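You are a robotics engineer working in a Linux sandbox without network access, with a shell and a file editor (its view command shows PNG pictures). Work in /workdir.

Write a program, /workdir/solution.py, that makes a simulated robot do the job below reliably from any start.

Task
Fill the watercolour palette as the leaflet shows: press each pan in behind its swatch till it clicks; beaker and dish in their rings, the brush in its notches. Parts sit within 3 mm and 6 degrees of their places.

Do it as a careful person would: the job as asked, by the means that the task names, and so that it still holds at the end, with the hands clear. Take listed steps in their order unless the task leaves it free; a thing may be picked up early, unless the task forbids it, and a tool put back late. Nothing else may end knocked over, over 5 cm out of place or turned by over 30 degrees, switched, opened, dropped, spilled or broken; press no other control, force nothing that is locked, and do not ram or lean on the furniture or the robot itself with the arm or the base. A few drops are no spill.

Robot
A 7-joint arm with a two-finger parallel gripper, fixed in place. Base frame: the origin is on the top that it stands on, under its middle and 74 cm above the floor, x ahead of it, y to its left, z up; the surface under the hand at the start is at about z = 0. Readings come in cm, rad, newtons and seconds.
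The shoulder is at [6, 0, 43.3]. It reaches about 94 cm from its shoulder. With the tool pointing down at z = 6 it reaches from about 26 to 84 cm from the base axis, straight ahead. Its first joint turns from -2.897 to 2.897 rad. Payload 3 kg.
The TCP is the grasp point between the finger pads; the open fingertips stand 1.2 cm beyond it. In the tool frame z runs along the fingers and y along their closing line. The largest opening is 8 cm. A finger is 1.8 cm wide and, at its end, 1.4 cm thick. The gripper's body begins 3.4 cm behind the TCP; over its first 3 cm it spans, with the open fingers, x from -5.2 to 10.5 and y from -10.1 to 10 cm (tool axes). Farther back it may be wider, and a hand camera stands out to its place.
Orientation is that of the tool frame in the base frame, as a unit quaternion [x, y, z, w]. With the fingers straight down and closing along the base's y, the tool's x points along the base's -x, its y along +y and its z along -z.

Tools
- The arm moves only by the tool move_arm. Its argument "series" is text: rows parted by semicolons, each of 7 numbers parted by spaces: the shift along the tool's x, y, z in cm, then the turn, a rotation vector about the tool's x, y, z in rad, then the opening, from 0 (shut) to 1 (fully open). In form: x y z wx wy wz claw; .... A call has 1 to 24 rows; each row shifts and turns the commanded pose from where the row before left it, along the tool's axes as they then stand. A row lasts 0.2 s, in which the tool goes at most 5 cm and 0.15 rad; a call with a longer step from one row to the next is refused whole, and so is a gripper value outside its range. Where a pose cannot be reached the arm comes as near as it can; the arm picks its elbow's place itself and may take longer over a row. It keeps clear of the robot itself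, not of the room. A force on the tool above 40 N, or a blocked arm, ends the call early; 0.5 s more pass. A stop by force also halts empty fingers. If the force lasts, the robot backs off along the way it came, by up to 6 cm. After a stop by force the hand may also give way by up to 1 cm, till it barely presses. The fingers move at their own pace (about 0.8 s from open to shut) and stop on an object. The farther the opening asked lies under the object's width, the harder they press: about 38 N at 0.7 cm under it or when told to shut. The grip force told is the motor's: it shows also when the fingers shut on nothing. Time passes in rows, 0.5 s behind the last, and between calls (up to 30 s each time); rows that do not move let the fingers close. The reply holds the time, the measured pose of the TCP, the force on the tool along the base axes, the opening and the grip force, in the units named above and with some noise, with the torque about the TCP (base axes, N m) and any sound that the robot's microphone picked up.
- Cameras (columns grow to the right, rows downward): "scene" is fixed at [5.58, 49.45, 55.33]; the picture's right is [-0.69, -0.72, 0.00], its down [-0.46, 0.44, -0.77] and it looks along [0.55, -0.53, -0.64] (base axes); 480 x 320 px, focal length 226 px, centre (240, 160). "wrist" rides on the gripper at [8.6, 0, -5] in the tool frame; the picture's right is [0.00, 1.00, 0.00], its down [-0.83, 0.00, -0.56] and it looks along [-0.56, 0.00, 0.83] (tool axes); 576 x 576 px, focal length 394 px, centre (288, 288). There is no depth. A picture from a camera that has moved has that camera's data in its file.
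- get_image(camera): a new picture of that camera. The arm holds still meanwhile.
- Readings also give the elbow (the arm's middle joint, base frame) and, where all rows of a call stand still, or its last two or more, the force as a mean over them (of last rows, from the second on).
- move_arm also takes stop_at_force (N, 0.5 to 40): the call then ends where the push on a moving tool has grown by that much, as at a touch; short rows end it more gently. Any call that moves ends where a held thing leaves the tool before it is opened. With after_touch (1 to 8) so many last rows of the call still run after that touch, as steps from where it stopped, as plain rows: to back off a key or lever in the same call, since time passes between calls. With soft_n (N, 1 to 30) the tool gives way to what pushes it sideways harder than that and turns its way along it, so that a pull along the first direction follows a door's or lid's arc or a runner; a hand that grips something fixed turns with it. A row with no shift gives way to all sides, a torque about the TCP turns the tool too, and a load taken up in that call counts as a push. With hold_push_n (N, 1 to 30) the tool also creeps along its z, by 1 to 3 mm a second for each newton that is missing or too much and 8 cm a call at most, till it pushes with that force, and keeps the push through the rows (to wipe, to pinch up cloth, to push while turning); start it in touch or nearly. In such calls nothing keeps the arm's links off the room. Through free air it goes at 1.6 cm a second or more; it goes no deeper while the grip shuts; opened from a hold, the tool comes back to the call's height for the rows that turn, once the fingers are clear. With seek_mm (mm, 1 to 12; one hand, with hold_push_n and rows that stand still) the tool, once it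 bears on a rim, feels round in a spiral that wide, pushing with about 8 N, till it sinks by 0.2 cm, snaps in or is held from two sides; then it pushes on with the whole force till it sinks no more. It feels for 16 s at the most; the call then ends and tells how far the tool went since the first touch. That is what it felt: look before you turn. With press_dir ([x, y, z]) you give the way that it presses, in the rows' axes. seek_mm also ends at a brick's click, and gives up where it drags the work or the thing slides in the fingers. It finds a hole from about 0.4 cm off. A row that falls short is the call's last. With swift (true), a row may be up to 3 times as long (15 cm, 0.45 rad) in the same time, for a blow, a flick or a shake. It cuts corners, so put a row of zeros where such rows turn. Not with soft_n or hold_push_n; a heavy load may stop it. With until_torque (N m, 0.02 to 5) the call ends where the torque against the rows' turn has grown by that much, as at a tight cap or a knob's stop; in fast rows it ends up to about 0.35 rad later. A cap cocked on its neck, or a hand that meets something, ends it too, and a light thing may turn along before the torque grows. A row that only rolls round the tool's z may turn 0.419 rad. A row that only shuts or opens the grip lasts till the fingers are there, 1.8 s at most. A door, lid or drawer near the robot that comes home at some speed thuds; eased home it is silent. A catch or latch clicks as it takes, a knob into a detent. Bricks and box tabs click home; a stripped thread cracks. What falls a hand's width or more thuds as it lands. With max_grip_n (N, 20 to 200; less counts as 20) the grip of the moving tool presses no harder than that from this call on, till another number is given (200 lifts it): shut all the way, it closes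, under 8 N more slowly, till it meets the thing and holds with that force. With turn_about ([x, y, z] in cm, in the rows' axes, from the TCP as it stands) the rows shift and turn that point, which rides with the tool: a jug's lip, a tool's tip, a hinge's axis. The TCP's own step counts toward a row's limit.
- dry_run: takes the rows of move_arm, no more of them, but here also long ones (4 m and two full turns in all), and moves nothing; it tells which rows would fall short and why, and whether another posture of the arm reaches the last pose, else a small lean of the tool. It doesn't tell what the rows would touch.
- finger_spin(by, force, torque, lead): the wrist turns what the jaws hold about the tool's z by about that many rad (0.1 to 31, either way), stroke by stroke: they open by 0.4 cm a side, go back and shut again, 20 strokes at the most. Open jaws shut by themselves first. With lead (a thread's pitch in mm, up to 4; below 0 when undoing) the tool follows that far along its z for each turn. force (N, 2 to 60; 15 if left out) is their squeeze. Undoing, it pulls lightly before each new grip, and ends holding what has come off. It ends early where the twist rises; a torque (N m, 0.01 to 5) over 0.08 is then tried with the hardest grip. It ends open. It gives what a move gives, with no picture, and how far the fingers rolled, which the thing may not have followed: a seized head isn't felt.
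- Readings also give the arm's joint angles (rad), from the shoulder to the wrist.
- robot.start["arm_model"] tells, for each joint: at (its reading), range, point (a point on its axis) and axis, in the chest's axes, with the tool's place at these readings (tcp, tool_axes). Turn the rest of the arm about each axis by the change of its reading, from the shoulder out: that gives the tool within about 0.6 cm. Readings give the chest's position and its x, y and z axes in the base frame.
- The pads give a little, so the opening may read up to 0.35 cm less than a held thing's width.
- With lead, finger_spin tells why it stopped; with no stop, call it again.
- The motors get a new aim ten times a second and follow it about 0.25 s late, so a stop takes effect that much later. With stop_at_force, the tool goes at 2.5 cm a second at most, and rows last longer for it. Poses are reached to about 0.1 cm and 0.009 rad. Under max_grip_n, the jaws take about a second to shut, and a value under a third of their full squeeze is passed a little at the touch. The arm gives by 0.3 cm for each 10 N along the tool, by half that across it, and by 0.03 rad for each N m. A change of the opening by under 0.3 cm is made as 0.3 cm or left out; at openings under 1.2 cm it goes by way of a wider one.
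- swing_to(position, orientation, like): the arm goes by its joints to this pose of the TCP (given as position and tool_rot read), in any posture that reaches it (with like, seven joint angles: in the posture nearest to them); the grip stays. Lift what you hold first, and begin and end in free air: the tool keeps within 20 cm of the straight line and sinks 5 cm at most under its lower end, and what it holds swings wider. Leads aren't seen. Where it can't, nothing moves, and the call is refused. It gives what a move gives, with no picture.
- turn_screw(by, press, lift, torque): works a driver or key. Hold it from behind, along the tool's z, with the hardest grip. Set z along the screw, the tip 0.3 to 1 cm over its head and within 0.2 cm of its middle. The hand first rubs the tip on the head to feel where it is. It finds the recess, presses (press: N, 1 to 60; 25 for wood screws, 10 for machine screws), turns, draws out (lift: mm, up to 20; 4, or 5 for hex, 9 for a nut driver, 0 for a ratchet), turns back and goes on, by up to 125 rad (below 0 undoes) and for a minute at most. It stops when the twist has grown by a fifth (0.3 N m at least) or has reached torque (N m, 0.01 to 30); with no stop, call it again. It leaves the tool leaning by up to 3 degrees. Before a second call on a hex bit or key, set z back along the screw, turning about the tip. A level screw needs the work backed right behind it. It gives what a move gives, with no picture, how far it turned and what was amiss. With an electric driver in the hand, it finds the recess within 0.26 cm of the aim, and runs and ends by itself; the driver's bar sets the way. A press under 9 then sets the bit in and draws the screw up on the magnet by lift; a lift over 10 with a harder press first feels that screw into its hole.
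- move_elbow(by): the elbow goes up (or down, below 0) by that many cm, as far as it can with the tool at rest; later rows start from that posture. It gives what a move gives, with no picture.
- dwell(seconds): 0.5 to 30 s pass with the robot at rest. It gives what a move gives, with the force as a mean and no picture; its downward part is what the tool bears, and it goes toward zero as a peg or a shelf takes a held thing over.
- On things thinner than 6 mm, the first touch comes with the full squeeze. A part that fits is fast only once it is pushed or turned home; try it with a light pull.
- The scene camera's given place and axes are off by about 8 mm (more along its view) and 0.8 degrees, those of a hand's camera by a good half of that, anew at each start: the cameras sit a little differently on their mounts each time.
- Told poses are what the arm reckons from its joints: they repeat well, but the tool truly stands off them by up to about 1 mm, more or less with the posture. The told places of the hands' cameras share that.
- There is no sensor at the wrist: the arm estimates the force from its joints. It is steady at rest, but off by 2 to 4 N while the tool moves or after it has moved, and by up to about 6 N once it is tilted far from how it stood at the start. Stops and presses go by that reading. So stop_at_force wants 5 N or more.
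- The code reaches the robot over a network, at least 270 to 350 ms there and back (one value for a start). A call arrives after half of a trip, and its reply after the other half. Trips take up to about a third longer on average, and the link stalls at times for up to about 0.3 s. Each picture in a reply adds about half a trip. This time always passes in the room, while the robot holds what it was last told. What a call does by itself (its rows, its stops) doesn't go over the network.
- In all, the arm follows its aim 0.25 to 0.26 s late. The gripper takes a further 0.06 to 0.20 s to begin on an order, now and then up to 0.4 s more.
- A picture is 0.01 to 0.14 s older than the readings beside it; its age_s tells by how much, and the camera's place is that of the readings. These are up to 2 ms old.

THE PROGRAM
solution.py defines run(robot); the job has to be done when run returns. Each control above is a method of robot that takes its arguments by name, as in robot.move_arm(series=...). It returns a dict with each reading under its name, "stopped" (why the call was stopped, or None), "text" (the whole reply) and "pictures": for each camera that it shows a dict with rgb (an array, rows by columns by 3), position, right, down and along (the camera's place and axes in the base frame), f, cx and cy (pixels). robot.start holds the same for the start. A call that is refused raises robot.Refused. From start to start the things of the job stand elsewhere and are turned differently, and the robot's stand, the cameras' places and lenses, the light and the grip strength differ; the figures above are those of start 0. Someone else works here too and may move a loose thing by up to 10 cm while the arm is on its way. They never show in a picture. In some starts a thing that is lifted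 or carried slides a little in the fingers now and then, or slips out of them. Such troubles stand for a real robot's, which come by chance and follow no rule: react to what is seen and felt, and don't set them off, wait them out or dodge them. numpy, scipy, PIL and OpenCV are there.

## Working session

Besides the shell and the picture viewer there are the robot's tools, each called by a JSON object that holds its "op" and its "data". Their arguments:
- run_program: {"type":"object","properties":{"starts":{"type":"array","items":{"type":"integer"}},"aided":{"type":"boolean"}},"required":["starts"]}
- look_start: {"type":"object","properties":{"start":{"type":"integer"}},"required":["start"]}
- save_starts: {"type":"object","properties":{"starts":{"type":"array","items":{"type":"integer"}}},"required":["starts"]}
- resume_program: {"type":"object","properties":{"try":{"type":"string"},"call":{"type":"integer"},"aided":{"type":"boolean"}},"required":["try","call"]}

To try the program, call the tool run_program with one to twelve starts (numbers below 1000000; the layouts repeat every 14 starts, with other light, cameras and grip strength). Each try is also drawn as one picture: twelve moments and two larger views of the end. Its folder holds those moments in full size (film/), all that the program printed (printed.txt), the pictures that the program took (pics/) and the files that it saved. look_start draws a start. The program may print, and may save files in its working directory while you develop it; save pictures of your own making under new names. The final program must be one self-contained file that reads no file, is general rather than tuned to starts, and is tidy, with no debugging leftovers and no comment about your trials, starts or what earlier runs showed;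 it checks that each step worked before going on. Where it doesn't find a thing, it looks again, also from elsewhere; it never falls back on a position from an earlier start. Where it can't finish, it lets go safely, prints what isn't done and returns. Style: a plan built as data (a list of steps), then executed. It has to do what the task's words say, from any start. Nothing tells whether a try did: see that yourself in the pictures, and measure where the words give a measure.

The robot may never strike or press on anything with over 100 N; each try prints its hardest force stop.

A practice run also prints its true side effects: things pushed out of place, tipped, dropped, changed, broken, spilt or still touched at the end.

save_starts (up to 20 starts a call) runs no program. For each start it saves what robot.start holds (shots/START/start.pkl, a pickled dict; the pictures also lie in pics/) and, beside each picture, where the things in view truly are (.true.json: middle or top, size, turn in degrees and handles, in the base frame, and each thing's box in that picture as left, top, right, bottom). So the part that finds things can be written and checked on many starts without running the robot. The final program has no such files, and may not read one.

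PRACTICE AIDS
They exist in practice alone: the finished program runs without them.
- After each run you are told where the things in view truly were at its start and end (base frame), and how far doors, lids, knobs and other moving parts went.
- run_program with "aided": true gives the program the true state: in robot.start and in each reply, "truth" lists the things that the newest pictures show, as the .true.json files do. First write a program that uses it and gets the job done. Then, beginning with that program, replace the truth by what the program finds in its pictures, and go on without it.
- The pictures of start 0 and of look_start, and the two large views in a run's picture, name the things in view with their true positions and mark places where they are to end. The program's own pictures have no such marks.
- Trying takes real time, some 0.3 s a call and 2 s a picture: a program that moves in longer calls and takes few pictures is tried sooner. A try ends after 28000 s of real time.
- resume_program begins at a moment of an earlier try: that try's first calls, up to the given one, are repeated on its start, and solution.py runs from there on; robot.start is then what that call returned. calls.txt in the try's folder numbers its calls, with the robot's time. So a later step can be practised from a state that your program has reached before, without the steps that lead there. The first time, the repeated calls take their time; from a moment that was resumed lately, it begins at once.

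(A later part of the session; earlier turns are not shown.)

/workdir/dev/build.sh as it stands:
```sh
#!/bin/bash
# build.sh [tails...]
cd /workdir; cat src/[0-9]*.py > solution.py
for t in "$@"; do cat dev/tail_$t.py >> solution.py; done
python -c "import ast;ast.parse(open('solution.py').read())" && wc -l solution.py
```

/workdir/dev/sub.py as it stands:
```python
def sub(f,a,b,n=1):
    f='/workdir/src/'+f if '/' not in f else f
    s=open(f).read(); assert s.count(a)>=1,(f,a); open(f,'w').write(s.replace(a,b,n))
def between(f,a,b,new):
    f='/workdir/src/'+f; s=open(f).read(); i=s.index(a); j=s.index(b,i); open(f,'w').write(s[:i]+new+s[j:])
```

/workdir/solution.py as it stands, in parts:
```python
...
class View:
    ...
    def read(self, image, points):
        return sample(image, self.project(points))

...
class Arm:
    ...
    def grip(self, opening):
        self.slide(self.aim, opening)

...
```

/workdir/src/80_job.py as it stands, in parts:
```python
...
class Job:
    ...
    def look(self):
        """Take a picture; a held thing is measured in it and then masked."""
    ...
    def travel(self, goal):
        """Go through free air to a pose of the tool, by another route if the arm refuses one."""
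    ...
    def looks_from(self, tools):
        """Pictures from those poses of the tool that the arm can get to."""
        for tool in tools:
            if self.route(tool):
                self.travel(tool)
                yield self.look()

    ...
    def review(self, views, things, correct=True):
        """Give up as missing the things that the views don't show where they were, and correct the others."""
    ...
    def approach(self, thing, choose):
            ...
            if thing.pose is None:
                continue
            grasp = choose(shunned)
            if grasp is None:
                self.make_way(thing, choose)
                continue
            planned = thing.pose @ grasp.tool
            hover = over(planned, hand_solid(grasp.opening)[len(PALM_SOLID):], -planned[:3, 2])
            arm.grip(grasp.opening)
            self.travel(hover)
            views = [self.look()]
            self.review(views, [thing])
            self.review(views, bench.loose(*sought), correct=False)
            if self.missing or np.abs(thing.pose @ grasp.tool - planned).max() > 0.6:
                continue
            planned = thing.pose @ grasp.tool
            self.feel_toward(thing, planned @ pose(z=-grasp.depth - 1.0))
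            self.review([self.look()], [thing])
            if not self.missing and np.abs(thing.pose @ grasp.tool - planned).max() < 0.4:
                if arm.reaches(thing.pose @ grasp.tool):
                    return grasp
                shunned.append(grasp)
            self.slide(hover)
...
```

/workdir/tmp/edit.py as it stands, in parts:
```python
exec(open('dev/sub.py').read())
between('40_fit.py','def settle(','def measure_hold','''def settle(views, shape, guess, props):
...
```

```bash
cd /workdir && python - <<'E'
exec(open('dev/sub.py').read())
sub('src/80_job.py','''            arm.grip(grasp.opening)
            self.travel(hover)
            views = [self.look()]
            self.review(views, [thing])
''','''            arm.grip(grasp.opening)
            views = list(self.looks_from([hover]))
            if not views:
                shunned.append(grasp)
                continue
            self.review(views, [thing])
''')
E
dev/build.sh; OMP_NUM_THREADS=1 python dev/t58.py 0 1 162; awk 'length>120' solution.py; python -m pyflakes solution.py 2>&1 | head
```

```text
1708 solution.py
162 8 orange pan face 5 True r 67 [-14.5  -0.6   0.7] lean 0 ['aside orange', 'aside orange'] 2
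('pan', 5) {2: 1}
python3.13: No module named pyflakes
```

```bash
cd /workdir && cat src/20_geom.py src/25_kit.py src/30_view.py
```

```text
# ---------------------------------------------------------------------------------------
# Geometry.  Poses are 4 x 4 matrices; most helpers also take stacks of them.
# ---------------------------------------------------------------------------------------

FINGERS_DOWN = np.diag([-1.0, 1.0, -1.0, 1.0])
SPECK = np.diag([0.01, 0.01, 0.01, 1.0])


def wrap(angle, period=2 * np.pi):
    return (angle + period / 2) % period - period / 2


def pose(x=0.0, y=0.0, z=0.0, yaw=0.0, pitch=0.0, roll=0.0):
    """A shift and a turn; a positive pitch lifts the x axis."""
    x, y, z, yaw, pitch, roll = np.broadcast_arrays(x, y, z, yaw, pitch, roll)
    cy, sy, cp, sp, cr, sr = (f(a) for a in (yaw, -pitch, roll) for f in (np.cos, np.sin))
    zero = np.zeros(x.shape)
    cells = [cy * cp, cy * sp * sr - sy * cr, cy * sp * cr + sy * sr, x,
             sy * cp, sy * sp * sr + cy * cr, sy * sp * cr - cy * sr, y,
             -sp, cp * sr, cp * cr, z,
             zero, zero, zero, zero + 1]
    return np.stack(cells, -1).reshape(x.shape + (4, 4))


def numbers(T):
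    """The six arguments of pose() that give T."""
    return np.stack([T[..., 0, 3], T[..., 1, 3], T[..., 2, 3],
                     np.arctan2(T[..., 1, 0], T[..., 0, 0]),
                     np.arcsin(np.clip(T[..., 2, 0], -1, 1)),
                     np.arctan2(T[..., 2, 1], T[..., 2, 2])], -1)


def frame(axes, origin):
    T = np.eye(4)
    T[:3, :3], T[:3, 3] = Rotation.from_matrix(axes).as_matrix(), origin
    return T


def apply(T, points):
    """Points (n, 3) under a pose or a stack of poses."""
    return np.asarray(points, float) @ np.swapaxes(T[..., :3, :3], -1, -2) + T[..., None, :3, 3]


def inv(T):
    return np.linalg.inv(T)


def unit(vectors):
    return vectors / (np.linalg.norm(vectors, axis=-1, keepdims=True) + 1e-12)


def grid(*axes):
    return np.array(list(itertools.product(*axes)), float)


def steps(half, step):
    """Values from -half to half, zero among them."""
    n = int(round(half / step))
    return np.arange(-n, n + 1) * step


def circle(radius, z, n=36):
    a = np.linspace(0, 2 * np.pi, n, endpoint=False)
    return np.c_[radius * np.cos(a), radius * np.sin(a), np.full(n, z)]


def rectangle(half_x, half_y, z, along_x, along_y):
    """Points on the four sides of a level rectangle, at the given places along them."""
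    return np.array([(x, s * half_y, z) for s in (-1, 1) for x in along_x]
                    + [(s * half_x, y, z) for s in (-1, 1) for y in along_y])


def box(x, y, z):
    """A box between the given limits, as the matrix that maps the cube -1..1 onto it."""
    limits = np.array([x, y, z], float)
    return pose(*limits.mean(1)) @ np.diag([*np.ptp(limits, axis=1) / 2, 1.0])


def drum(radius, z):
    """Four boxes that together make an upright octagon."""
    side = radius * np.tan(np.pi / 8)
    return pose(yaw=np.arange(4) * np.pi / 4) @ box((-radius, radius), (-side, side), z)


def gaps(a, b):
    """How far apart boxes are at least, pair by pair; below zero where they overlap."""
    edges = np.swapaxes(np.concatenate([a[:, :3, :3], b[:, :3, :3]], 2), 1, 2)
    crosses = np.cross(edges[:, :3, None], edges[:, None, 3:]).reshape(-1, 9, 3)
    axes = np.concatenate([edges, crosses + 1e-9], 1)
    axes /= np.linalg.norm(axes, axis=2, keepdims=True)
    apart = np.abs(axes @ (a - b)[:, :3, 3:])[..., 0]
    return (apart - np.abs(axes @ np.swapaxes(edges, 1, 2)).sum(2)).max(1)


def clearance(bodies, obstacles, enough=3.0):
    """For each body (n, boxes, 4, 4) its least gap to the obstacles."""
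    parts = bodies.reshape(-1, 4, 4)
    reach = np.abs(parts[:, None, :3, :3]).sum(-1) + np.abs(obstacles[:, :3, :3]).sum(-1)
    near = np.abs(parts[:, None, :3, 3] - obstacles[:, :3, 3]) < reach + enough
    i, j = np.nonzero(near.all(-1))
    least = np.full(len(bodies), enough)
    np.minimum.at(least, i // bodies.shape[1], gaps(parts[i], obstacles[j]))
    return least


def behind(eye, points, boxes):
    """Whether the line from the eye to each point passes through one of the boxes."""
    start, end = (apply(inv(boxes), p) for p in ([eye], points))
    low, high = ((side - start) / (end - start + 1e-9) for side in (-1, 1))
    enter, leave = np.minimum(low, high).max(-1), np.maximum(low, high).min(-1)
    return ((enter < leave) & (enter < 1) & (leave > 0)).any(0)


# ---------------------------------------------------------------------------------------
# The things, each in a frame about its middle
# ---------------------------------------------------------------------------------------

def wireframe(section, profile, creases, spacing):
    """Points on the edges of a body with the cross-section section(r, z) at each r and z of a profile.

    A point comes with the direction of its edge and the normals of the two faces that meet there.
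    A crease shows wherever one of them is turned to the eye, any other edge only in the outline.
    """
    rings = np.array([section(r, z) for r, z in profile])
    ahead = np.roll(rings, -1, 1)
    normals = unit(np.cross((ahead - rings)[:-1] + (ahead - rings)[1:], np.diff(rings + ahead, axis=0)))
    lines = [(rings[k, i], ahead[k, i], normals[k - 1, i], normals[k, i], True)
             for k in creases for i in range(rings.shape[1])]
    lines += [(rings[k, i], rings[k + 1, i], normals[k, i - 1], normals[k, i], False)
              for k, i in np.ndindex(normals.shape[:2]) if normals[k, i - 1] @ normals[k, i] < 0.999]
    points = [(a + share * (b - a), unit(b - a), *faces)
              for a, b, *faces in lines
              for share in np.linspace(0, 1, 2 * int(np.linalg.norm(b - a) / spacing) + 3)[1::2]]
    return [np.array(column) for column in zip(*points)]


def vessel_wires(section, radius, foot, half_height, wall, spacing):
    h = half_height
    return wireframe(section, ((0, -h), (foot, -h), (radius, h), (radius - wall, h), (0, h)), (1, 2, 3), spacing)


def pan_section(r, z):
    x, y, cut = r, r + 0.55, max(0.01, r - 0.88)
    half = np.array([(x, cut - y, z), (x, y - cut, z), (x - cut, y, z), (cut - x, y, z)])
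    return np.vstack([half, half * (-1, -1, 1)])


def brush_section(r, x):
    return circle(r, x, 12)[:, (2, 0, 1)]


@dataclass(eq=False)
class Shape:
    half: tuple
    turns: np.ndarray  # those that leave it the same
    heights: tuple  # of the fingertips over its foot, in a grasp
    wires: list
    patch: np.ndarray  # points over which its own colour shows
    faces: tuple  # that it can lie on, of those that are alike only one
    round: bool = False
    floors: tuple = (0,)  # the heights at which it may lie with nothing else near

    @property
    def solid(self):
        x, y, z = self.half
        return drum(x, (-z, z)) if self.round else box((-x, x), (-y, y), (-z, z))[None]


REST_FLOOR = 1.3
ANY_TURN = pose(yaw=np.radians(np.arange(0, 360, 15)))
BRUSH_PROFILE = ((0, -9.2), (0.25, -9.15), (0.53, -8), (0.66, -6.3), (0.66, 3.85), (0.66, 5.95), (0.66, 6.9),
                 (0.44, 8.0), (0.06, 9.1))
PAN = Shape((1.05, 1.6, 0.7), pose(yaw=[0, np.pi]), (0.68, 0.27),
            vessel_wires(pan_section, 1.05, 1.0, 0.68, 0.16, 0.45), grid((-0.4, 0.4), (-0.9, 0, 0.9), [0]),
            (0, 1, 3, 5))
BEAKER = Shape((2.25, 2.25, 2.6), ANY_TURN, (2.6, 0.6),
               vessel_wires(circle, 2.24, 2.21, 2.6, 0.3, 0.7), circle(1.3, 0, 8), (0, 1, 5), round=True)
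DISH = Shape((2.75, 2.75, 1.0), ANY_TURN, (0.72, 0.3),
             vessel_wires(circle, 2.77, 2.7, 1.0, 0.33, 0.7), circle(1.5, 0, 8), (0, 1, 5), round=True)
BRUSH = Shape((9.1, 0.6, 0.6), pose(yaw=[0]), (-0.2, 0.2),
              wireframe(brush_section, BRUSH_PROFILE, (1, 4, 5), 0.8), grid(range(-8, 4), [0], [0]), (0,),
              floors=(REST_FLOOR, 0))
# Where the brush differs from what is next to it: a channel, points that are high in it, and low ones.
BRUSH_MARKS = [("red", *(grid(np.arange(-7.5, 3.5, 1.5), (-y, y), [z]) for y, z in ((0.3, 0.3), (1.2, 0)))),
               ("red", *(grid(x, (-0.2, 0, 0.2), [0.3]) for x in ((-8.4, 3.1), (-10, 4.6)))),
               ("white", *(grid((6.6, 7.2, 7.8), (-y, y), [0]) for y in (1.2, 0.15))),
               ("white", *(grid([x], steps(0.3, 0.15), [0.5]) for x in (5.2, 6.7)))]

# How a thing can lie: upright, on one of its sides or ends, or upside down.
FACES = pose(pitch=np.pi * np.array([0, 0.5, -0.5, 0, 0, 1]), roll=np.pi * np.array([0, 0, 0, 0.5, -0.5, 0]))
QUARTER_TURNS = np.array([0, 1, 1, 1, 1, 2])

BOARD_SOLID = np.array(
    [box((-14.5, 14.5), (-10, 10), (-BOARD_TOP, 0))]
    + [box((-12.7, 4.8), (y - 2.05, y + 2.05), (0, 0.4)) for y in (5.5, -1.5)]
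    + [box((x - 0.5, x + 0.5), (-9.7, -5.9), (0, 1.8)) for x in (-5, 3)]
    + [*pose(9.8, 5.8) @ drum(2.82, (0, 1.15)), *pose(9.8, -1.8) @ drum(3.27, (0, 0.47))])
PROPPED_FLOORS = (0.6, 1.2, BOARD_TOP, 2.3, 2.8, 3.3)
REST_SOLID = np.array([box((-6.1, 4.9), (-2, 2), (-1.9, -1.2))]
                      + [box((x - 0.5, x + 0.5), (-1.8, 1.8), (-1.9, 0.4)) for x in (-4.6, 3.4)])
# The leaflet's frame: origin in the middle of its lower edge, y up the sheet.
LEAFLET_SIZE = (42.0, 29.7)
LEAFLET_LEAN = 1.103
LEAFLET_SOLID = np.array([box((-21, 21), (0, 29.7), (-8, 0)),
                          pose(roll=-LEAFLET_LEAN) @ box((-21, 21), (11, 19.5), (0, 20))])


@dataclass(eq=False)
class Thing:
    """A part of the kit: its place in the board frame, and where it was last seen."""
    name: str
    shape: Shape
    colour: tuple
    place: np.ndarray
    pose: np.ndarray = None
    done: bool = False


def resting(T):
    """The frame of a thing turned so that z points up, and the number of the face it lies on."""
    face = np.argmax((T @ inv(FACES))[:, 2, 2])
    return T @ inv(FACES[face]), face


def alike(shape, a, b, tolerance):
    """Whether two poses of a shape are much the same."""
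    return np.abs(a @ shape.turns - b).max((1, 2)).min() < tolerance


class Trouble(Exception):
    """Something did not go as meant."""


class Impasse(Trouble):
    """Trying the same again would be of no use."""


# ---------------------------------------------------------------------------------------
# Pictures
# ---------------------------------------------------------------------------------------

def finger_blocks(opening):
    """Corner points of the tip and the shank of both fingers, in the tool frame."""
    w = opening / 2
    tip = grid((-0.8, 0.8), (w + 0.15, w + 1.46), (-0.7, 1.15))
    shank = np.vstack([grid((-1.0, 1.0), (w + 0.5, w + 1.6), (-0.5,)),
                       grid((-1.1, 1.1), (w + 1.3, w + 3.0), (-2.3, -3.6))])
    return [block * (1, side, 1) for block in (tip, shank) for side in (-1, 1)]


def sample(image, pixels):
    """The image's values at the pixels, and zero outside it."""
    flat = np.clip(pixels, -9, 9999).astype(np.float32).reshape(-1, 2)
    padded = np.pad(flat, ((0, 1024 - len(flat) % 1024), (0, 0))).reshape(-1, 1024, 2)
    values = cv2.remap(image, padded, None, cv2.INTER_LINEAR).reshape((-1,) + image.shape[2:])
    return values[:len(flat)].reshape(pixels.shape[:-1] + image.shape[2:])


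def told_camera(picture):
    return frame(np.transpose([picture[k] for k in ("right", "down", "along")]), picture["position"])


@dataclass
class Rig:
    """The wrist camera's told pose in the tool frame, and the corrections to its told poses."""
    in_tool: np.ndarray
    shift: np.ndarray = field(default_factory=pose)  # in the base frame, to agree with the arm's readings
    mount: np.ndarray = field(default_factory=pose)  # in its own frame, to agree with its pictures

    def register(self, tools, cameras):
        """Tell the shift from the place on the tool, by readings at several turns of the hand."""
        causes = np.concatenate([tools[:, :3, :3], np.broadcast_to(-np.eye(3, 2), (len(tools), 3, 2))], 2)
        fit = np.linalg.lstsq(causes.reshape(-1, 5), (cameras - tools)[:, :3, 3].ravel(), rcond=None)[0]
        self.in_tool, self.shift = frame((inv(tools) @ cameras).mean(0)[:3, :3], fit[:3]), pose(*fit[3:])


class View:
    """A wrist picture, with the camera's pose and what the fingers and other screens hide."""

    def __init__(self, picture, rig, opening, screens):
        self.rgb = picture["rgb"].astype(np.float32)
        self.f, self.centre = picture["f"], np.array([picture["cx"], picture["cy"]]) - 0.5
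        self.told, self.opening, self.screens = told_camera(picture), opening, screens
        self.channels = {}
        self.correct(rig)

    def correct(self, rig):
        """Take up a new estimate of how the camera sits."""
        self.camera, self.tool = (rig.shift @ self.told @ T for T in (rig.mount, inv(rig.in_tool)))
        self.mask(self.screens)

    def mask(self, screens):
        """Mark the pixels that neither the fingers nor these boxes hide."""
        rows, columns = self.rgb.shape[:2]
        pixels = grid(range(2, rows, 4), range(2, columns, 4))[:, ::-1]
        far = apply(self.camera, 100 * np.c_[(pixels - self.centre) / self.f, np.ones(len(pixels))])
        hidden = cv2.resize(np.uint8(behind(self.eye, far, screens)).reshape(rows // 4, -1), (columns, rows))
        for block in finger_blocks(self.opening):
            corners = self.project(apply(self.tool, block)).round().astype(np.int32)
            cv2.fillConvexPoly(hidden, cv2.convexHull(corners), 1)
        self.clear = np.float32(1 - cv2.dilate(hidden, np.ones((7, 7), np.uint8)))

    @property
    def eye(self):
        return self.camera[:3, 3]

    def project(self, points, camera=None):
        camera = self.camera if camera is None else camera
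        local = (points - camera[:3, 3]) @ camera[:3, :3]
        return local[..., :2] / np.maximum(local[..., 2:], 0.01) * self.f + self.centre

    def pixel_size(self, point):
        return np.linalg.norm(point - self.eye) / self.f

    def read(self, image, points):
        return sample(image, self.project(points))

    def sees(self, points):
        return self.read(self.clear, points) > 0.99

    def channel(self, name):
        """A picture in which one kind of surface is bright, whatever the light."""
        if name not in self.channels:
            r, g, b = np.moveaxis(np.log(cv2.GaussianBlur(self.rgb, (0, 0), 0.6) + 25), -1, 0)
            self.channels[name] = {"white": np.minimum(np.minimum(r, g), b), "blue": b - r,
                                   "red": r - g, "cool": (g + b) / 2 - r}[name]
        return self.channels[name]

    def edges(self, blur):
        """Edge strength, evened out between light and shade, as a vector at twice the edge's angle."""
        if blur not in self.channels:
            if blur:
                self.channels[blur] = cv2.GaussianBlur(self.edges(0), (0, 0), blur)
            else:
                colours = np.log(cv2.GaussianBlur(self.rgb, (0, 0), 0.7) + 15) @ np.float32(2 * np.eye(3) - 1 / 3)
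                gx, gy = (cv2.Sobel(colours, -1, order, 1 - order) / 8 for order in (1, 0))
                field = np.dstack([(gy * gy - gx * gx).mean(-1), -2 * (gx * gy).mean(-1)])
                slope = np.linalg.norm(field, axis=2, keepdims=True) ** 0.5 + 1e-6
                self.channels[0] = field / slope / (cv2.dilate(slope, np.ones((5, 5), np.uint8))[..., None] + 0.04)
        return self.channels[blur]

    def overlay(self, wires, poses, slack):
        """For each pose, how many points of a wireframe lie on edges, give or take slack, and how many show."""
        points, directions, left, right, crease = wires
        local = np.float32(inv(self.camera) @ poses)
        eyes = -(local[:, None, :3, 3] @ local[:, :3, :3])[:, 0]
        left, right = (eyes @ normals.T > (points * normals).sum(1) for normals in (left, right))
        k, i = np.nonzero((left ^ right) | left & crease)
        at = (np.float32(points) @ np.swapaxes(local[:, :3, :3], 1, 2) + local[:, None, :3, 3])[k, i]
        along = (np.float32(directions) @ np.swapaxes(local[:, :3, :3], 1, 2))[k, i]
        dx, dy = (along[:, :2] * at[:, 2:] - at[:, :2] * along[:, 2:]).T
        uv = at[:, :2] / np.maximum(at[:, 2:], 0.01) * self.f + self.centre
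        blur = slack * self.f / np.median(np.linalg.norm(eyes, axis=1))
        a, b = sample(self.edges(slack and 2 ** round(np.log2(blur))), uv).T
        shown = sample(self.clear, uv)
        on_edge = shown * (a * (dx * dx - dy * dy) + 2 * b * dx * dy) / (dx * dx + dy * dy + 1e-9)
        kind = 2 * k + (np.abs(directions[i, 0]) > 0.7)
        return np.array([np.bincount(kind, w, 2 * len(poses)).reshape(-1, 2) for w in (on_edge, shown)])


def level_grid(centre, half, step, z):
    """A square of points (rows, columns, 3) at height z."""
    x, y = np.meshgrid(centre[0] + steps(half, step), centre[1] + steps(half, step))
    return np.stack([x, y, np.full(x.shape, z)], -1)


def peaks(image, spacing, least, most):
    """Rows and columns of the highest local maxima."""
    top = cv2.dilate(image, np.ones((spacing, spacing), np.uint8))
    rows, columns = np.nonzero((image == top) & (image > least))
    order = np.argsort(-image[rows, columns])[:most]
    return rows[order], columns[order]


def climb(score, start, step, rounds=4):
    """Maximise score(stack of poses) over the pose numbers that have a step, ever more finely."""
    moves = grid(*[(-s, 0, s) if s else (0,) for s in step])
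    best = numbers(start)
    for _ in range(rounds):
        for _ in range(4):
            values = score(pose(*(best + moves).T))
            move = moves[np.argmax(values - 1e-9 * np.abs(moves).sum(1))]
            best = best + move
            if not move.any():
                break
        moves = moves / 2
    return pose(*best), values.max()


# ---------------------------------------------------------------------------------------
# The board
# ---------------------------------------------------------------------------------------

def spot_board(view):
    """The pose at which the row of colours matches the picture best, and how well."""
    gaps = np.delete(SWATCHES, (5, 11), 0) + (PITCH / 2, 0, 0)
    points = np.vstack([SWATCHES, gaps])
    wanted = np.log(np.array(list(PAINTS.values()) + [PAINTS["white"]] * len(gaps)) + 25.0)
    colours = np.log(cv2.GaussianBlur(view.rgb, (0, 0), 1.0) + 25)
    stress = np.eye(3) - 0.2

    def score(poses):
        where = apply(poses, points)
        seen = view.sees(where)[..., None]
        count = seen.sum(1, keepdims=True) + 1e-6
        a, b = ((c - (c * seen).sum(1, keepdims=True) / count) @ stress * seen
                for c in (view.read(colours, where), wanted[None]))
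        match = (a * b).sum((1, 2)) / np.sqrt((a * a).sum((1, 2)) * (b * b).sum((1, 2)) + 1e-6)
        return match * (count.ravel() > 0.7 * len(points))

    plane = level_grid(view.eye, 80, 0.3, BOARD_TOP)
    cool = view.read(view.channel("cool"), plane) * view.sees(plane)
    turns = pose(yaw=np.radians(np.arange(0, 360, 3)))
    guesses = [pose(*spot) @ turns @ pose(*-SWATCHES[k]) for k in (5, 6)
               for spot in plane[peaks(cv2.GaussianBlur(cool, (0, 0), 1.5), 7, 0.15, 30)]]
    if not guesses:
        return np.eye(4), 0.0
    guesses = np.concatenate(guesses)
    return climb(score, guesses[np.argmax(score(guesses))], (0.3, 0.3, 0, 0.02, 0, 0), 3)


def swatch_marks(view, board, slack):
    """The middles of the swatches in view: their numbers and their pixels."""
    white = view.channel("white")
    sides = ((-0.7, -0.35, 0, 0.35, 0.7), (-0.4, -0.2, 0, 0.2, 0.4))
    inner, outer = (rectangle(SWATCH_HALF[0] + d, SWATCH_HALF[1] + d, 0, *sides) for d in (-0.12, 0.12))
    inners, outers = (np.vstack([ring + s for s in SWATCHES[:11]]) for ring in (inner, outer))

    def contrast(poses):
        a, b = apply(poses, outers), apply(poses, inners)
        return ((view.read(white, a) - view.read(white, b)) * view.sees(a) * view.sees(b)).sum(-1)

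    middle = apply(board, SWATCHES).mean(0)
    nearer = pose(*np.outer(steps(2 * slack, 0.4), (view.eye - middle) / np.linalg.norm(view.eye - middle)).T)
    shifts = (nearer[:, None] @ board @ pose(*grid(steps(slack, 0.1), steps(slack, 0.1)).T)).reshape(-1, 4, 4)
    board, _ = climb(contrast, shifts[np.argmax(contrast(shifts))], (0.06, 0.06, 0.15, 0.008, 0, 0), 2)
    offsets = steps(0.22, 0.02)
    ribs = np.stack([rectangle(SWATCH_HALF[0] + d, SWATCH_HALF[1] + d, 0, *sides) for d in offsets])
    found, pixels = [], []
    for k, middle in enumerate(SWATCHES[:11]):
        where = apply(board, ribs + middle)
        if not view.sees(where).all():
            continue
        profile = np.exp(view.read(white, where)).reshape(len(offsets), 4, -1).mean(-1)
        slope = np.gradient(profile, axis=0)
        weight = np.maximum(slope - 0.5 * slope.max(0), 0) + 1e-9
        front, back, left, right = offsets @ weight / weight.sum(0)
        rise = (profile.max(0) - profile[0]) / profile.max(0)
        if rise.min() > 0.08 and max(abs(front + back), abs(left + right)) < 0.17:
            found.append(k)
            pixels.append(view.project(apply(board, [middle + ((right - left) / 2, (back - front) / 2, 0)]))[0])
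    return np.array(found, int), np.reshape(pixels, (-1, 2))


def follow_board(view, board, screens):
    """The pose of the board as far as the picture shows it; None if its swatches are not where they were."""
    found, pixels = swatch_marks(view, board, 0.4)
    corners = apply(board, (SWATCHES[:11, None] + grid((-1.3, 1.3), (-1, 1), [0])).reshape(-1, 3))
    shown = (view.sees(corners) & ~behind(view.eye, corners, screens)).reshape(11, 4).all(1)
    if 4 * len(found) + 2 < shown.sum():
        return None

    def moved(v):
        return board @ pose(v[0], v[1], yaw=v[2])

    def cost(v):
        return np.r_[(view.project(apply(moved(v), SWATCHES[found])) - pixels).ravel(), v[2] / 0.01]

    return moved(least_squares(cost, np.zeros(3), loss="soft_l1").x) if len(found) >= 2 else board


def calibrate(rig, views):
    """Fit the camera's mount to views of the swatches; return the board's pose and the error left in pixels."""
    def errors(v):
        mount, board = pose(*v[:6]), pose(*v[6:])
        return np.concatenate([view.project(apply(board, SWATCHES[found]), rig.shift @ view.told @ mount) - pixels
                               for view, found, pixels in marks]).ravel()

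    def cost(v):
        return np.r_[errors(v), v[:3] / 1.0, v[3:6] / 0.02, (v[8] - BOARD_TOP) / 0.05]

    rig.mount = np.eye(4)
    for view in views:
        view.correct(rig)
    boards = [spot_board(view)[0] for view in views]
    fit = np.r_[np.zeros(6), numbers(boards[0])[:4]]
    for slack in (0.5, 0.2):
        marks = [(view, *swatch_marks(view, board, slack)) for view, board in zip(views, boards)]
        if sum(len(found) >= 5 for _, found, _ in marks) < 3:
            return boards[0], np.inf
        fit = least_squares(cost, fit, loss="soft_l1", x_scale="jac").x
        rig.mount, boards = pose(*fit[:6]), [pose(*fit[6:])] * len(views)
        for view in views:
            view.correct(rig)
    return boards[0], np.sqrt(np.mean(errors(fit) ** 2))
```

```bash
cd /workdir && cat src/40_fit.py
```

```text
# ---------------------------------------------------------------------------------------
# Finding things in pictures
# ---------------------------------------------------------------------------------------

# A thing is gone where it matches less than GONE, and is surely there where it matches more than THERE.
GONE, THERE = 0.22, 0.3


def contrast(views, marks, poses):
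    """How clearly, from -1 to 1, the first points of the marks outshine the second in their channels."""
    total, count = 0, 1
    for view, (channel, *points) in itertools.product(views, marks):
        a, b = (view.project(apply(poses, p)) for p in points)
        seen = sample(view.clear, a) * sample(view.clear, b)
        image = view.channel(channel)
        total += (seen * np.tanh(3 * (sample(image, a) - sample(image, b)))).sum(1)
        count += seen.sum(1)
    return total / count


def match(views, shape, poses, slack=0):
    """How well a shape fits the pictures at each pose, from 0 to about 0.7."""
    on_edges, shown = sum(view.overlay(shape.wires, poses, slack) for view in views)
    edges = 0.6 * on_edges.sum(1) / (shown.sum(1) + 4) + 0.4 * (on_edges / (shown + 2)).min(1)
    return 0.6 * edges + 0.4 * contrast(views, BRUSH_MARKS, poses) if shape is BRUSH else edges


def fit(views, shape, guess, spread, about=None, trust=0.02):
    """The best pose of a shape near a guess, and its match.

    The spread tells how far the guess may be off in each of the numbers of a pose, in the frame
    about; trust is the share of its match that a pose loses by lying that far off.
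    """
    about = pose(*guess[:3, 3]) if about is None else about
    spread, step = np.array(spread, float), np.repeat([0.2, 0.2 / max(shape.half)], 3)
    weights = trust * (spread > 0) / (spread + 1e-9) ** 2

    def score(moves, slack=0):
        return match(views, shape, about @ moves @ inv(about) @ guess, slack) / (1 + numbers(moves) ** 2 @ weights)

    moves = pose(*grid(*map(steps, spread, step)).T)
    starts = moves[np.argsort(-score(moves, 0.08))[:3]]
    move, value = max((climb(score, start, 0.4 * step * (spread > 0), 3) for start in starts), key=lambda r: r[1])
    return about @ move @ inv(about) @ guess, value


def showing(views, shape, T, screens):
    """The views in which most of the upper half of a thing is to be seen."""
    points = apply(T, shape.wires[0])
    points = points[points[:, 2] > T[2, 3]]
    return [view for view in views if np.mean(view.sees(points) & ~behind(view.eye, points, screens)) > 0.6]


def level_spread(shape, T, reach):
    """How far the guess of a pose may be off if the thing is known to lie at that height and tilt."""
    turn = 0 if shape.round and abs(T[2, 2]) > 0.99 else min(0.2, reach / max(shape.half))
    return reach, reach, 0, turn, 0, 0


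def tint(colour, ground=WOOD):
    """Hue (two numbers) and brightness of a colour, set against the ground it lies on."""
    logs = [np.log(np.asarray(c, np.float32) + 15) for c in (colour, ground)]
    hue, ground_hue = (h / (np.linalg.norm(h, axis=-1, keepdims=True) + 0.5) for h in map(np.diff, logs))
    brightness = logs[0].max(-1, keepdims=True) - logs[1].max(-1, keepdims=True)
    return np.concatenate([hue - ground_hue, np.tanh(brightness)], -1)


def tint_seen(view, shape, T):
    """The tint of the top of a thing."""
    top = pose(z=0.85 * np.abs(T[2, :3]) @ shape.half) @ T
    patch, ground = apply(top, shape.patch), circle(4.5, 0) + T[:3, 3] * (1, 1, 0)
    return tint(*(np.median(view.read(view.rgb, points)[view.sees(points) | ~view.sees(points).any()], 0)
                  for points in (patch, ground)))


def top_colour(thing, face):
    return PAINTS["white"] if thing.shape is PAN and face else thing.colour


def tinted(view, plane, colours):
    """Which points of a level grid the picture shows in one of the colours."""
    rgb = view.read(view.rgb, plane)
    tints, wanted = tint(cv2.GaussianBlur(rgb, (0, 0), 1), cv2.medianBlur(np.uint8(rgb), 45)), tint(colours)
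    along = tints @ unit(wanted).T
    likely = (along > 0.25 * np.linalg.norm(wanted, axis=1)) & (along > 0.6 * np.linalg.norm(tints, axis=2)[..., None])
    return np.float32(likely.any(2) & view.sees(plane))


def spot(views, things, face, floor, allowed, most):
    """The likeliest poses, by all the pictures at once, of things of one shape that lie on a face."""
    shape = things[0].shape
    height = np.abs(FACES[face, 2, :3]) @ shape.half
    plane = level_grid(views[0].eye, 60, 0.25, floor + 1.85 * height)
    likely = np.mean([tinted(view, plane, [top_colour(thing, face) for thing in things]) for view in views], 0)
    cells = plane[cv2.dilate(likely, np.ones((3, 3), np.uint8)) > 0] - (0, 0, 0.85 * height)
    cells = cells[allowed(cells)]
    period = np.pi if shape is PAN and QUARTER_TURNS[face] != 1 else 2 * np.pi
    turns = pose(yaw=np.arange(0, period, level_spread(shape, FACES[face], 0.4)[3] or period)) @ FACES[face]
    patches = cells[:, None, None, :2] + apply(turns, shape.patch)[..., :2]
    covered = sample(likely, (patches - plane[0, 0, :2]) / 0.25).mean(-1)
    count = min(np.sum(covered > 0.5 / len(views) ** 0.5), 2 * 10 ** 7 // len(shape.wires[0]))
    i, j = np.unravel_index(np.argsort(-covered, None)[:count], covered.shape)
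    poses, found = pose(*cells[i].T) @ turns[j], []
    if count:
        parts = np.array_split(poses, count // 4000 + 1)
        values = covered[i, j] ** 0.5 * np.concatenate([match(views, shape, part, 0.1) for part in parts])
        while len(found) < most and values.max() > 0.1 / len(views) ** 0.5:
            found.append(poses[np.argmax(values)])
            values[np.linalg.norm((poses - found[-1])[:, :3, 3], axis=1) < 1.5] = 0
    return found


@dataclass(eq=False)
class Sighting:
    pose: np.ndarray
    score: float
    tint: np.ndarray

    def doubt(self, thing):
        """How unlikely this is the thing, by its looks and by what is known; below zero it may well be it."""
        off_colour = np.linalg.norm(self.tint - tint(top_colour(thing, resting(self.pose)[1])))
        return off_colour - 4 * self.score + (0.9 if thing.pose is None else 1.2)


def appraise(views, shape, guess, screens, reach=0.4):
    """What the views make of a guess, the near ones above all; None if they don't show its place."""
    views = showing(views, shape, guess, screens)
    if not views:
        return None
    T, _ = fit(views, shape, guess, level_spread(shape, guess, reach))
    fits = [fit([view], shape, T, level_spread(shape, T, 0.2)) for view in views]
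    score = np.average([value for _, value in fits], weights=[view.pixel_size(T[:3, 3]) ** -2 for view in views])
    return Sighting(T, score, np.median([tint_seen(view, shape, own) for view, (own, _) in zip(views, fits)], 0))


def likeliest(found, things, screens):
    """Of sightings that exclude each other, keep those most like one of the things; upright ones count for more."""
    solid, kept = things[0].shape.solid, []
    for sighting in sorted(found, key=lambda s: min(map(s.doubt, things)) + 0.1 * QUARTER_TURNS[resting(s.pose)[1]]):
        taken = np.concatenate([screens] + [other.pose @ solid for other in kept])
        if clearance((sighting.pose @ solid)[None], taken)[0] > -0.6:
            kept.append(sighting)
    return kept


def sightings(views, things, lies, allowed, screens):
    """All that looks like one of some things of one shape, in one of the ways to lie (face and floor)."""
    shape = things[0].shape
    guesses = [fit([view], shape, T, level_spread(shape, T, 0.4))
               for view in views for face, floor in lies
               for T in spot([view], things, face, floor, partial(allowed, view.eye), 2 * len(things) + 1)
               if showing([view], shape, T, screens)]
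    distinct = []
    for T, score in sorted(guesses, key=lambda guess: -guess[1]):
        if score > 0.25 and not any(alike(shape, T, other, 0.4) for other in distinct):
            distinct.append(T)
    return likeliest(filter(None, (appraise(views, shape, T, screens) for T in distinct)), things, screens)


def weakest_side(views, shape, T):
    """The match of that half of a thing whose edges show worst."""
    halves = [[column[shape.wires[0] @ side > 0] for column in shape.wires] for side in (*np.eye(3), *-np.eye(3))]
    on_edges, shown = np.array([sum(view.overlay(half, T[None], 0.04) for view in views).sum((1, 2))
                                for half in halves]).T
    return np.min(on_edges / (shown + 4))


def settle(views, shape, guess, props):
    """The pose near a level guess at which a thing lies, flat on a floor or leaning on a prop, and its match."""
    turn = level_spread(shape, guess, 0.4)[3]
    T, _ = fit(views, shape, guess, (0.4, 0.4, 0.4, turn, 0, 0))
    lying, face = resting(T)
    about = pose(*numbers(lying)[:4])
    T, score = fit(views, shape, T, (0.2, 0.2, 0.2, turn / 2, 0.3, 0.3 * (shape is not BRUSH)), about)
    options = [(T, score / 1.12)] if clearance((T @ shape.solid)[None], props)[0] < 0.4 else []
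    x, y, z, yaw = numbers(T @ inv(FACES[face]))[:4]
    for height in np.add(shape.floors + (BOARD_TOP,), np.abs(FACES[face, 2, :3]) @ shape.half):
        if abs(height - z) < 0.5:
            flat = pose(x, y, height, yaw) @ FACES[face]
            options.append(fit(views, shape, flat, level_spread(shape, flat, 0.2)))
    return max(options, key=lambda option: option[1], default=(T, 0))


def tumbled(views, thing, kin, point, screens, props):
    """All that looks like a thing, or one of its kin, lying anyhow near a point, in close views of several sides."""
    shape = thing.shape

    def allowed(floor, cells):
        good = np.linalg.norm((cells - point)[:, :2], axis=1) < 11
        gap = clearance(pose(*cells[good].T)[:, None] @ SPECK, props, 10.0)
        good[good] = (gap > min(shape.half) - 0.6) & ((gap < max(shape.half)) | (floor in shape.floors))
        return good

    poses = [settle(views, shape, T, props)
             for face, floor in itertools.product(shape.faces, shape.floors + PROPPED_FLOORS)
             for T in spot(views, [thing], face, floor, partial(allowed, floor), 3)]
    flips = pose(roll=[0] if shape is BRUSH else [0, np.pi])
    found = list(filter(None, (appraise(views, shape, T @ flip, screens, 0.2) for T, score in poses
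                               if score > GONE and len(showing(views, shape, T, screens)) > 1 for flip in flips)))
    for sighting in found:
        sighting.score = min(sighting.score, 0.1 + 1.7 * weakest_side(views, shape, sighting.pose))
    return likeliest(found, kin, screens)


def measure_hold(view, shape, held):
    """The pose in the tool frame of a held thing, which may have slid down, along or round in the fingers."""
    guess, about = view.tool @ held, pose(*view.tool[:3, 3], numbers(view.tool @ FINGERS_DOWN)[3])
    T, score = fit([view], shape, guess, (0.3, 0.4, 0.6, 0, 0.16, 0), about, 0.15)
    x, _, z, _, pitch, _ = numbers(inv(about) @ T @ inv(guess) @ about)
    slide = pose(x * (abs(x) > 0.2), 0, z * (z < -0.15), 0, pitch * (abs(pitch) > 0.08))
    return inv(view.tool) @ about @ slide @ inv(about) @ guess if score > GONE else held


def spot_leaflet(views, board):
    """The pose behind the board at which the border of a white sheet fits the pictures best."""
    width, height = LEAFLET_SIZE
    border = [("white", *(rectangle(width / 2 + d, height / 2 + d, 0, steps(20, 2), steps(13, 2)) + (0, height / 2, 0)
                          for d in (-0.4, 0.4)))]

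    def sheet(moves):
        return board @ pose(0, 17, -BOARD_TOP) @ moves @ pose(roll=LEAFLET_LEAN)

    def score(moves):
        return contrast(views, border, sheet(moves))

    moves = pose(*grid([0], steps(7, 0.5), [0], steps(0.3, 0.025)).T)
    moves = moves[np.argsort(-score(moves))[:12], None] @ pose(steps(14, 0.5))
    moves = moves.reshape(-1, 4, 4)
    move, value = climb(score, moves[np.argmax(score(moves))], (0.3, 0.3, 0, 0.012, 0, 0), 3)
    return sheet(move), value
```

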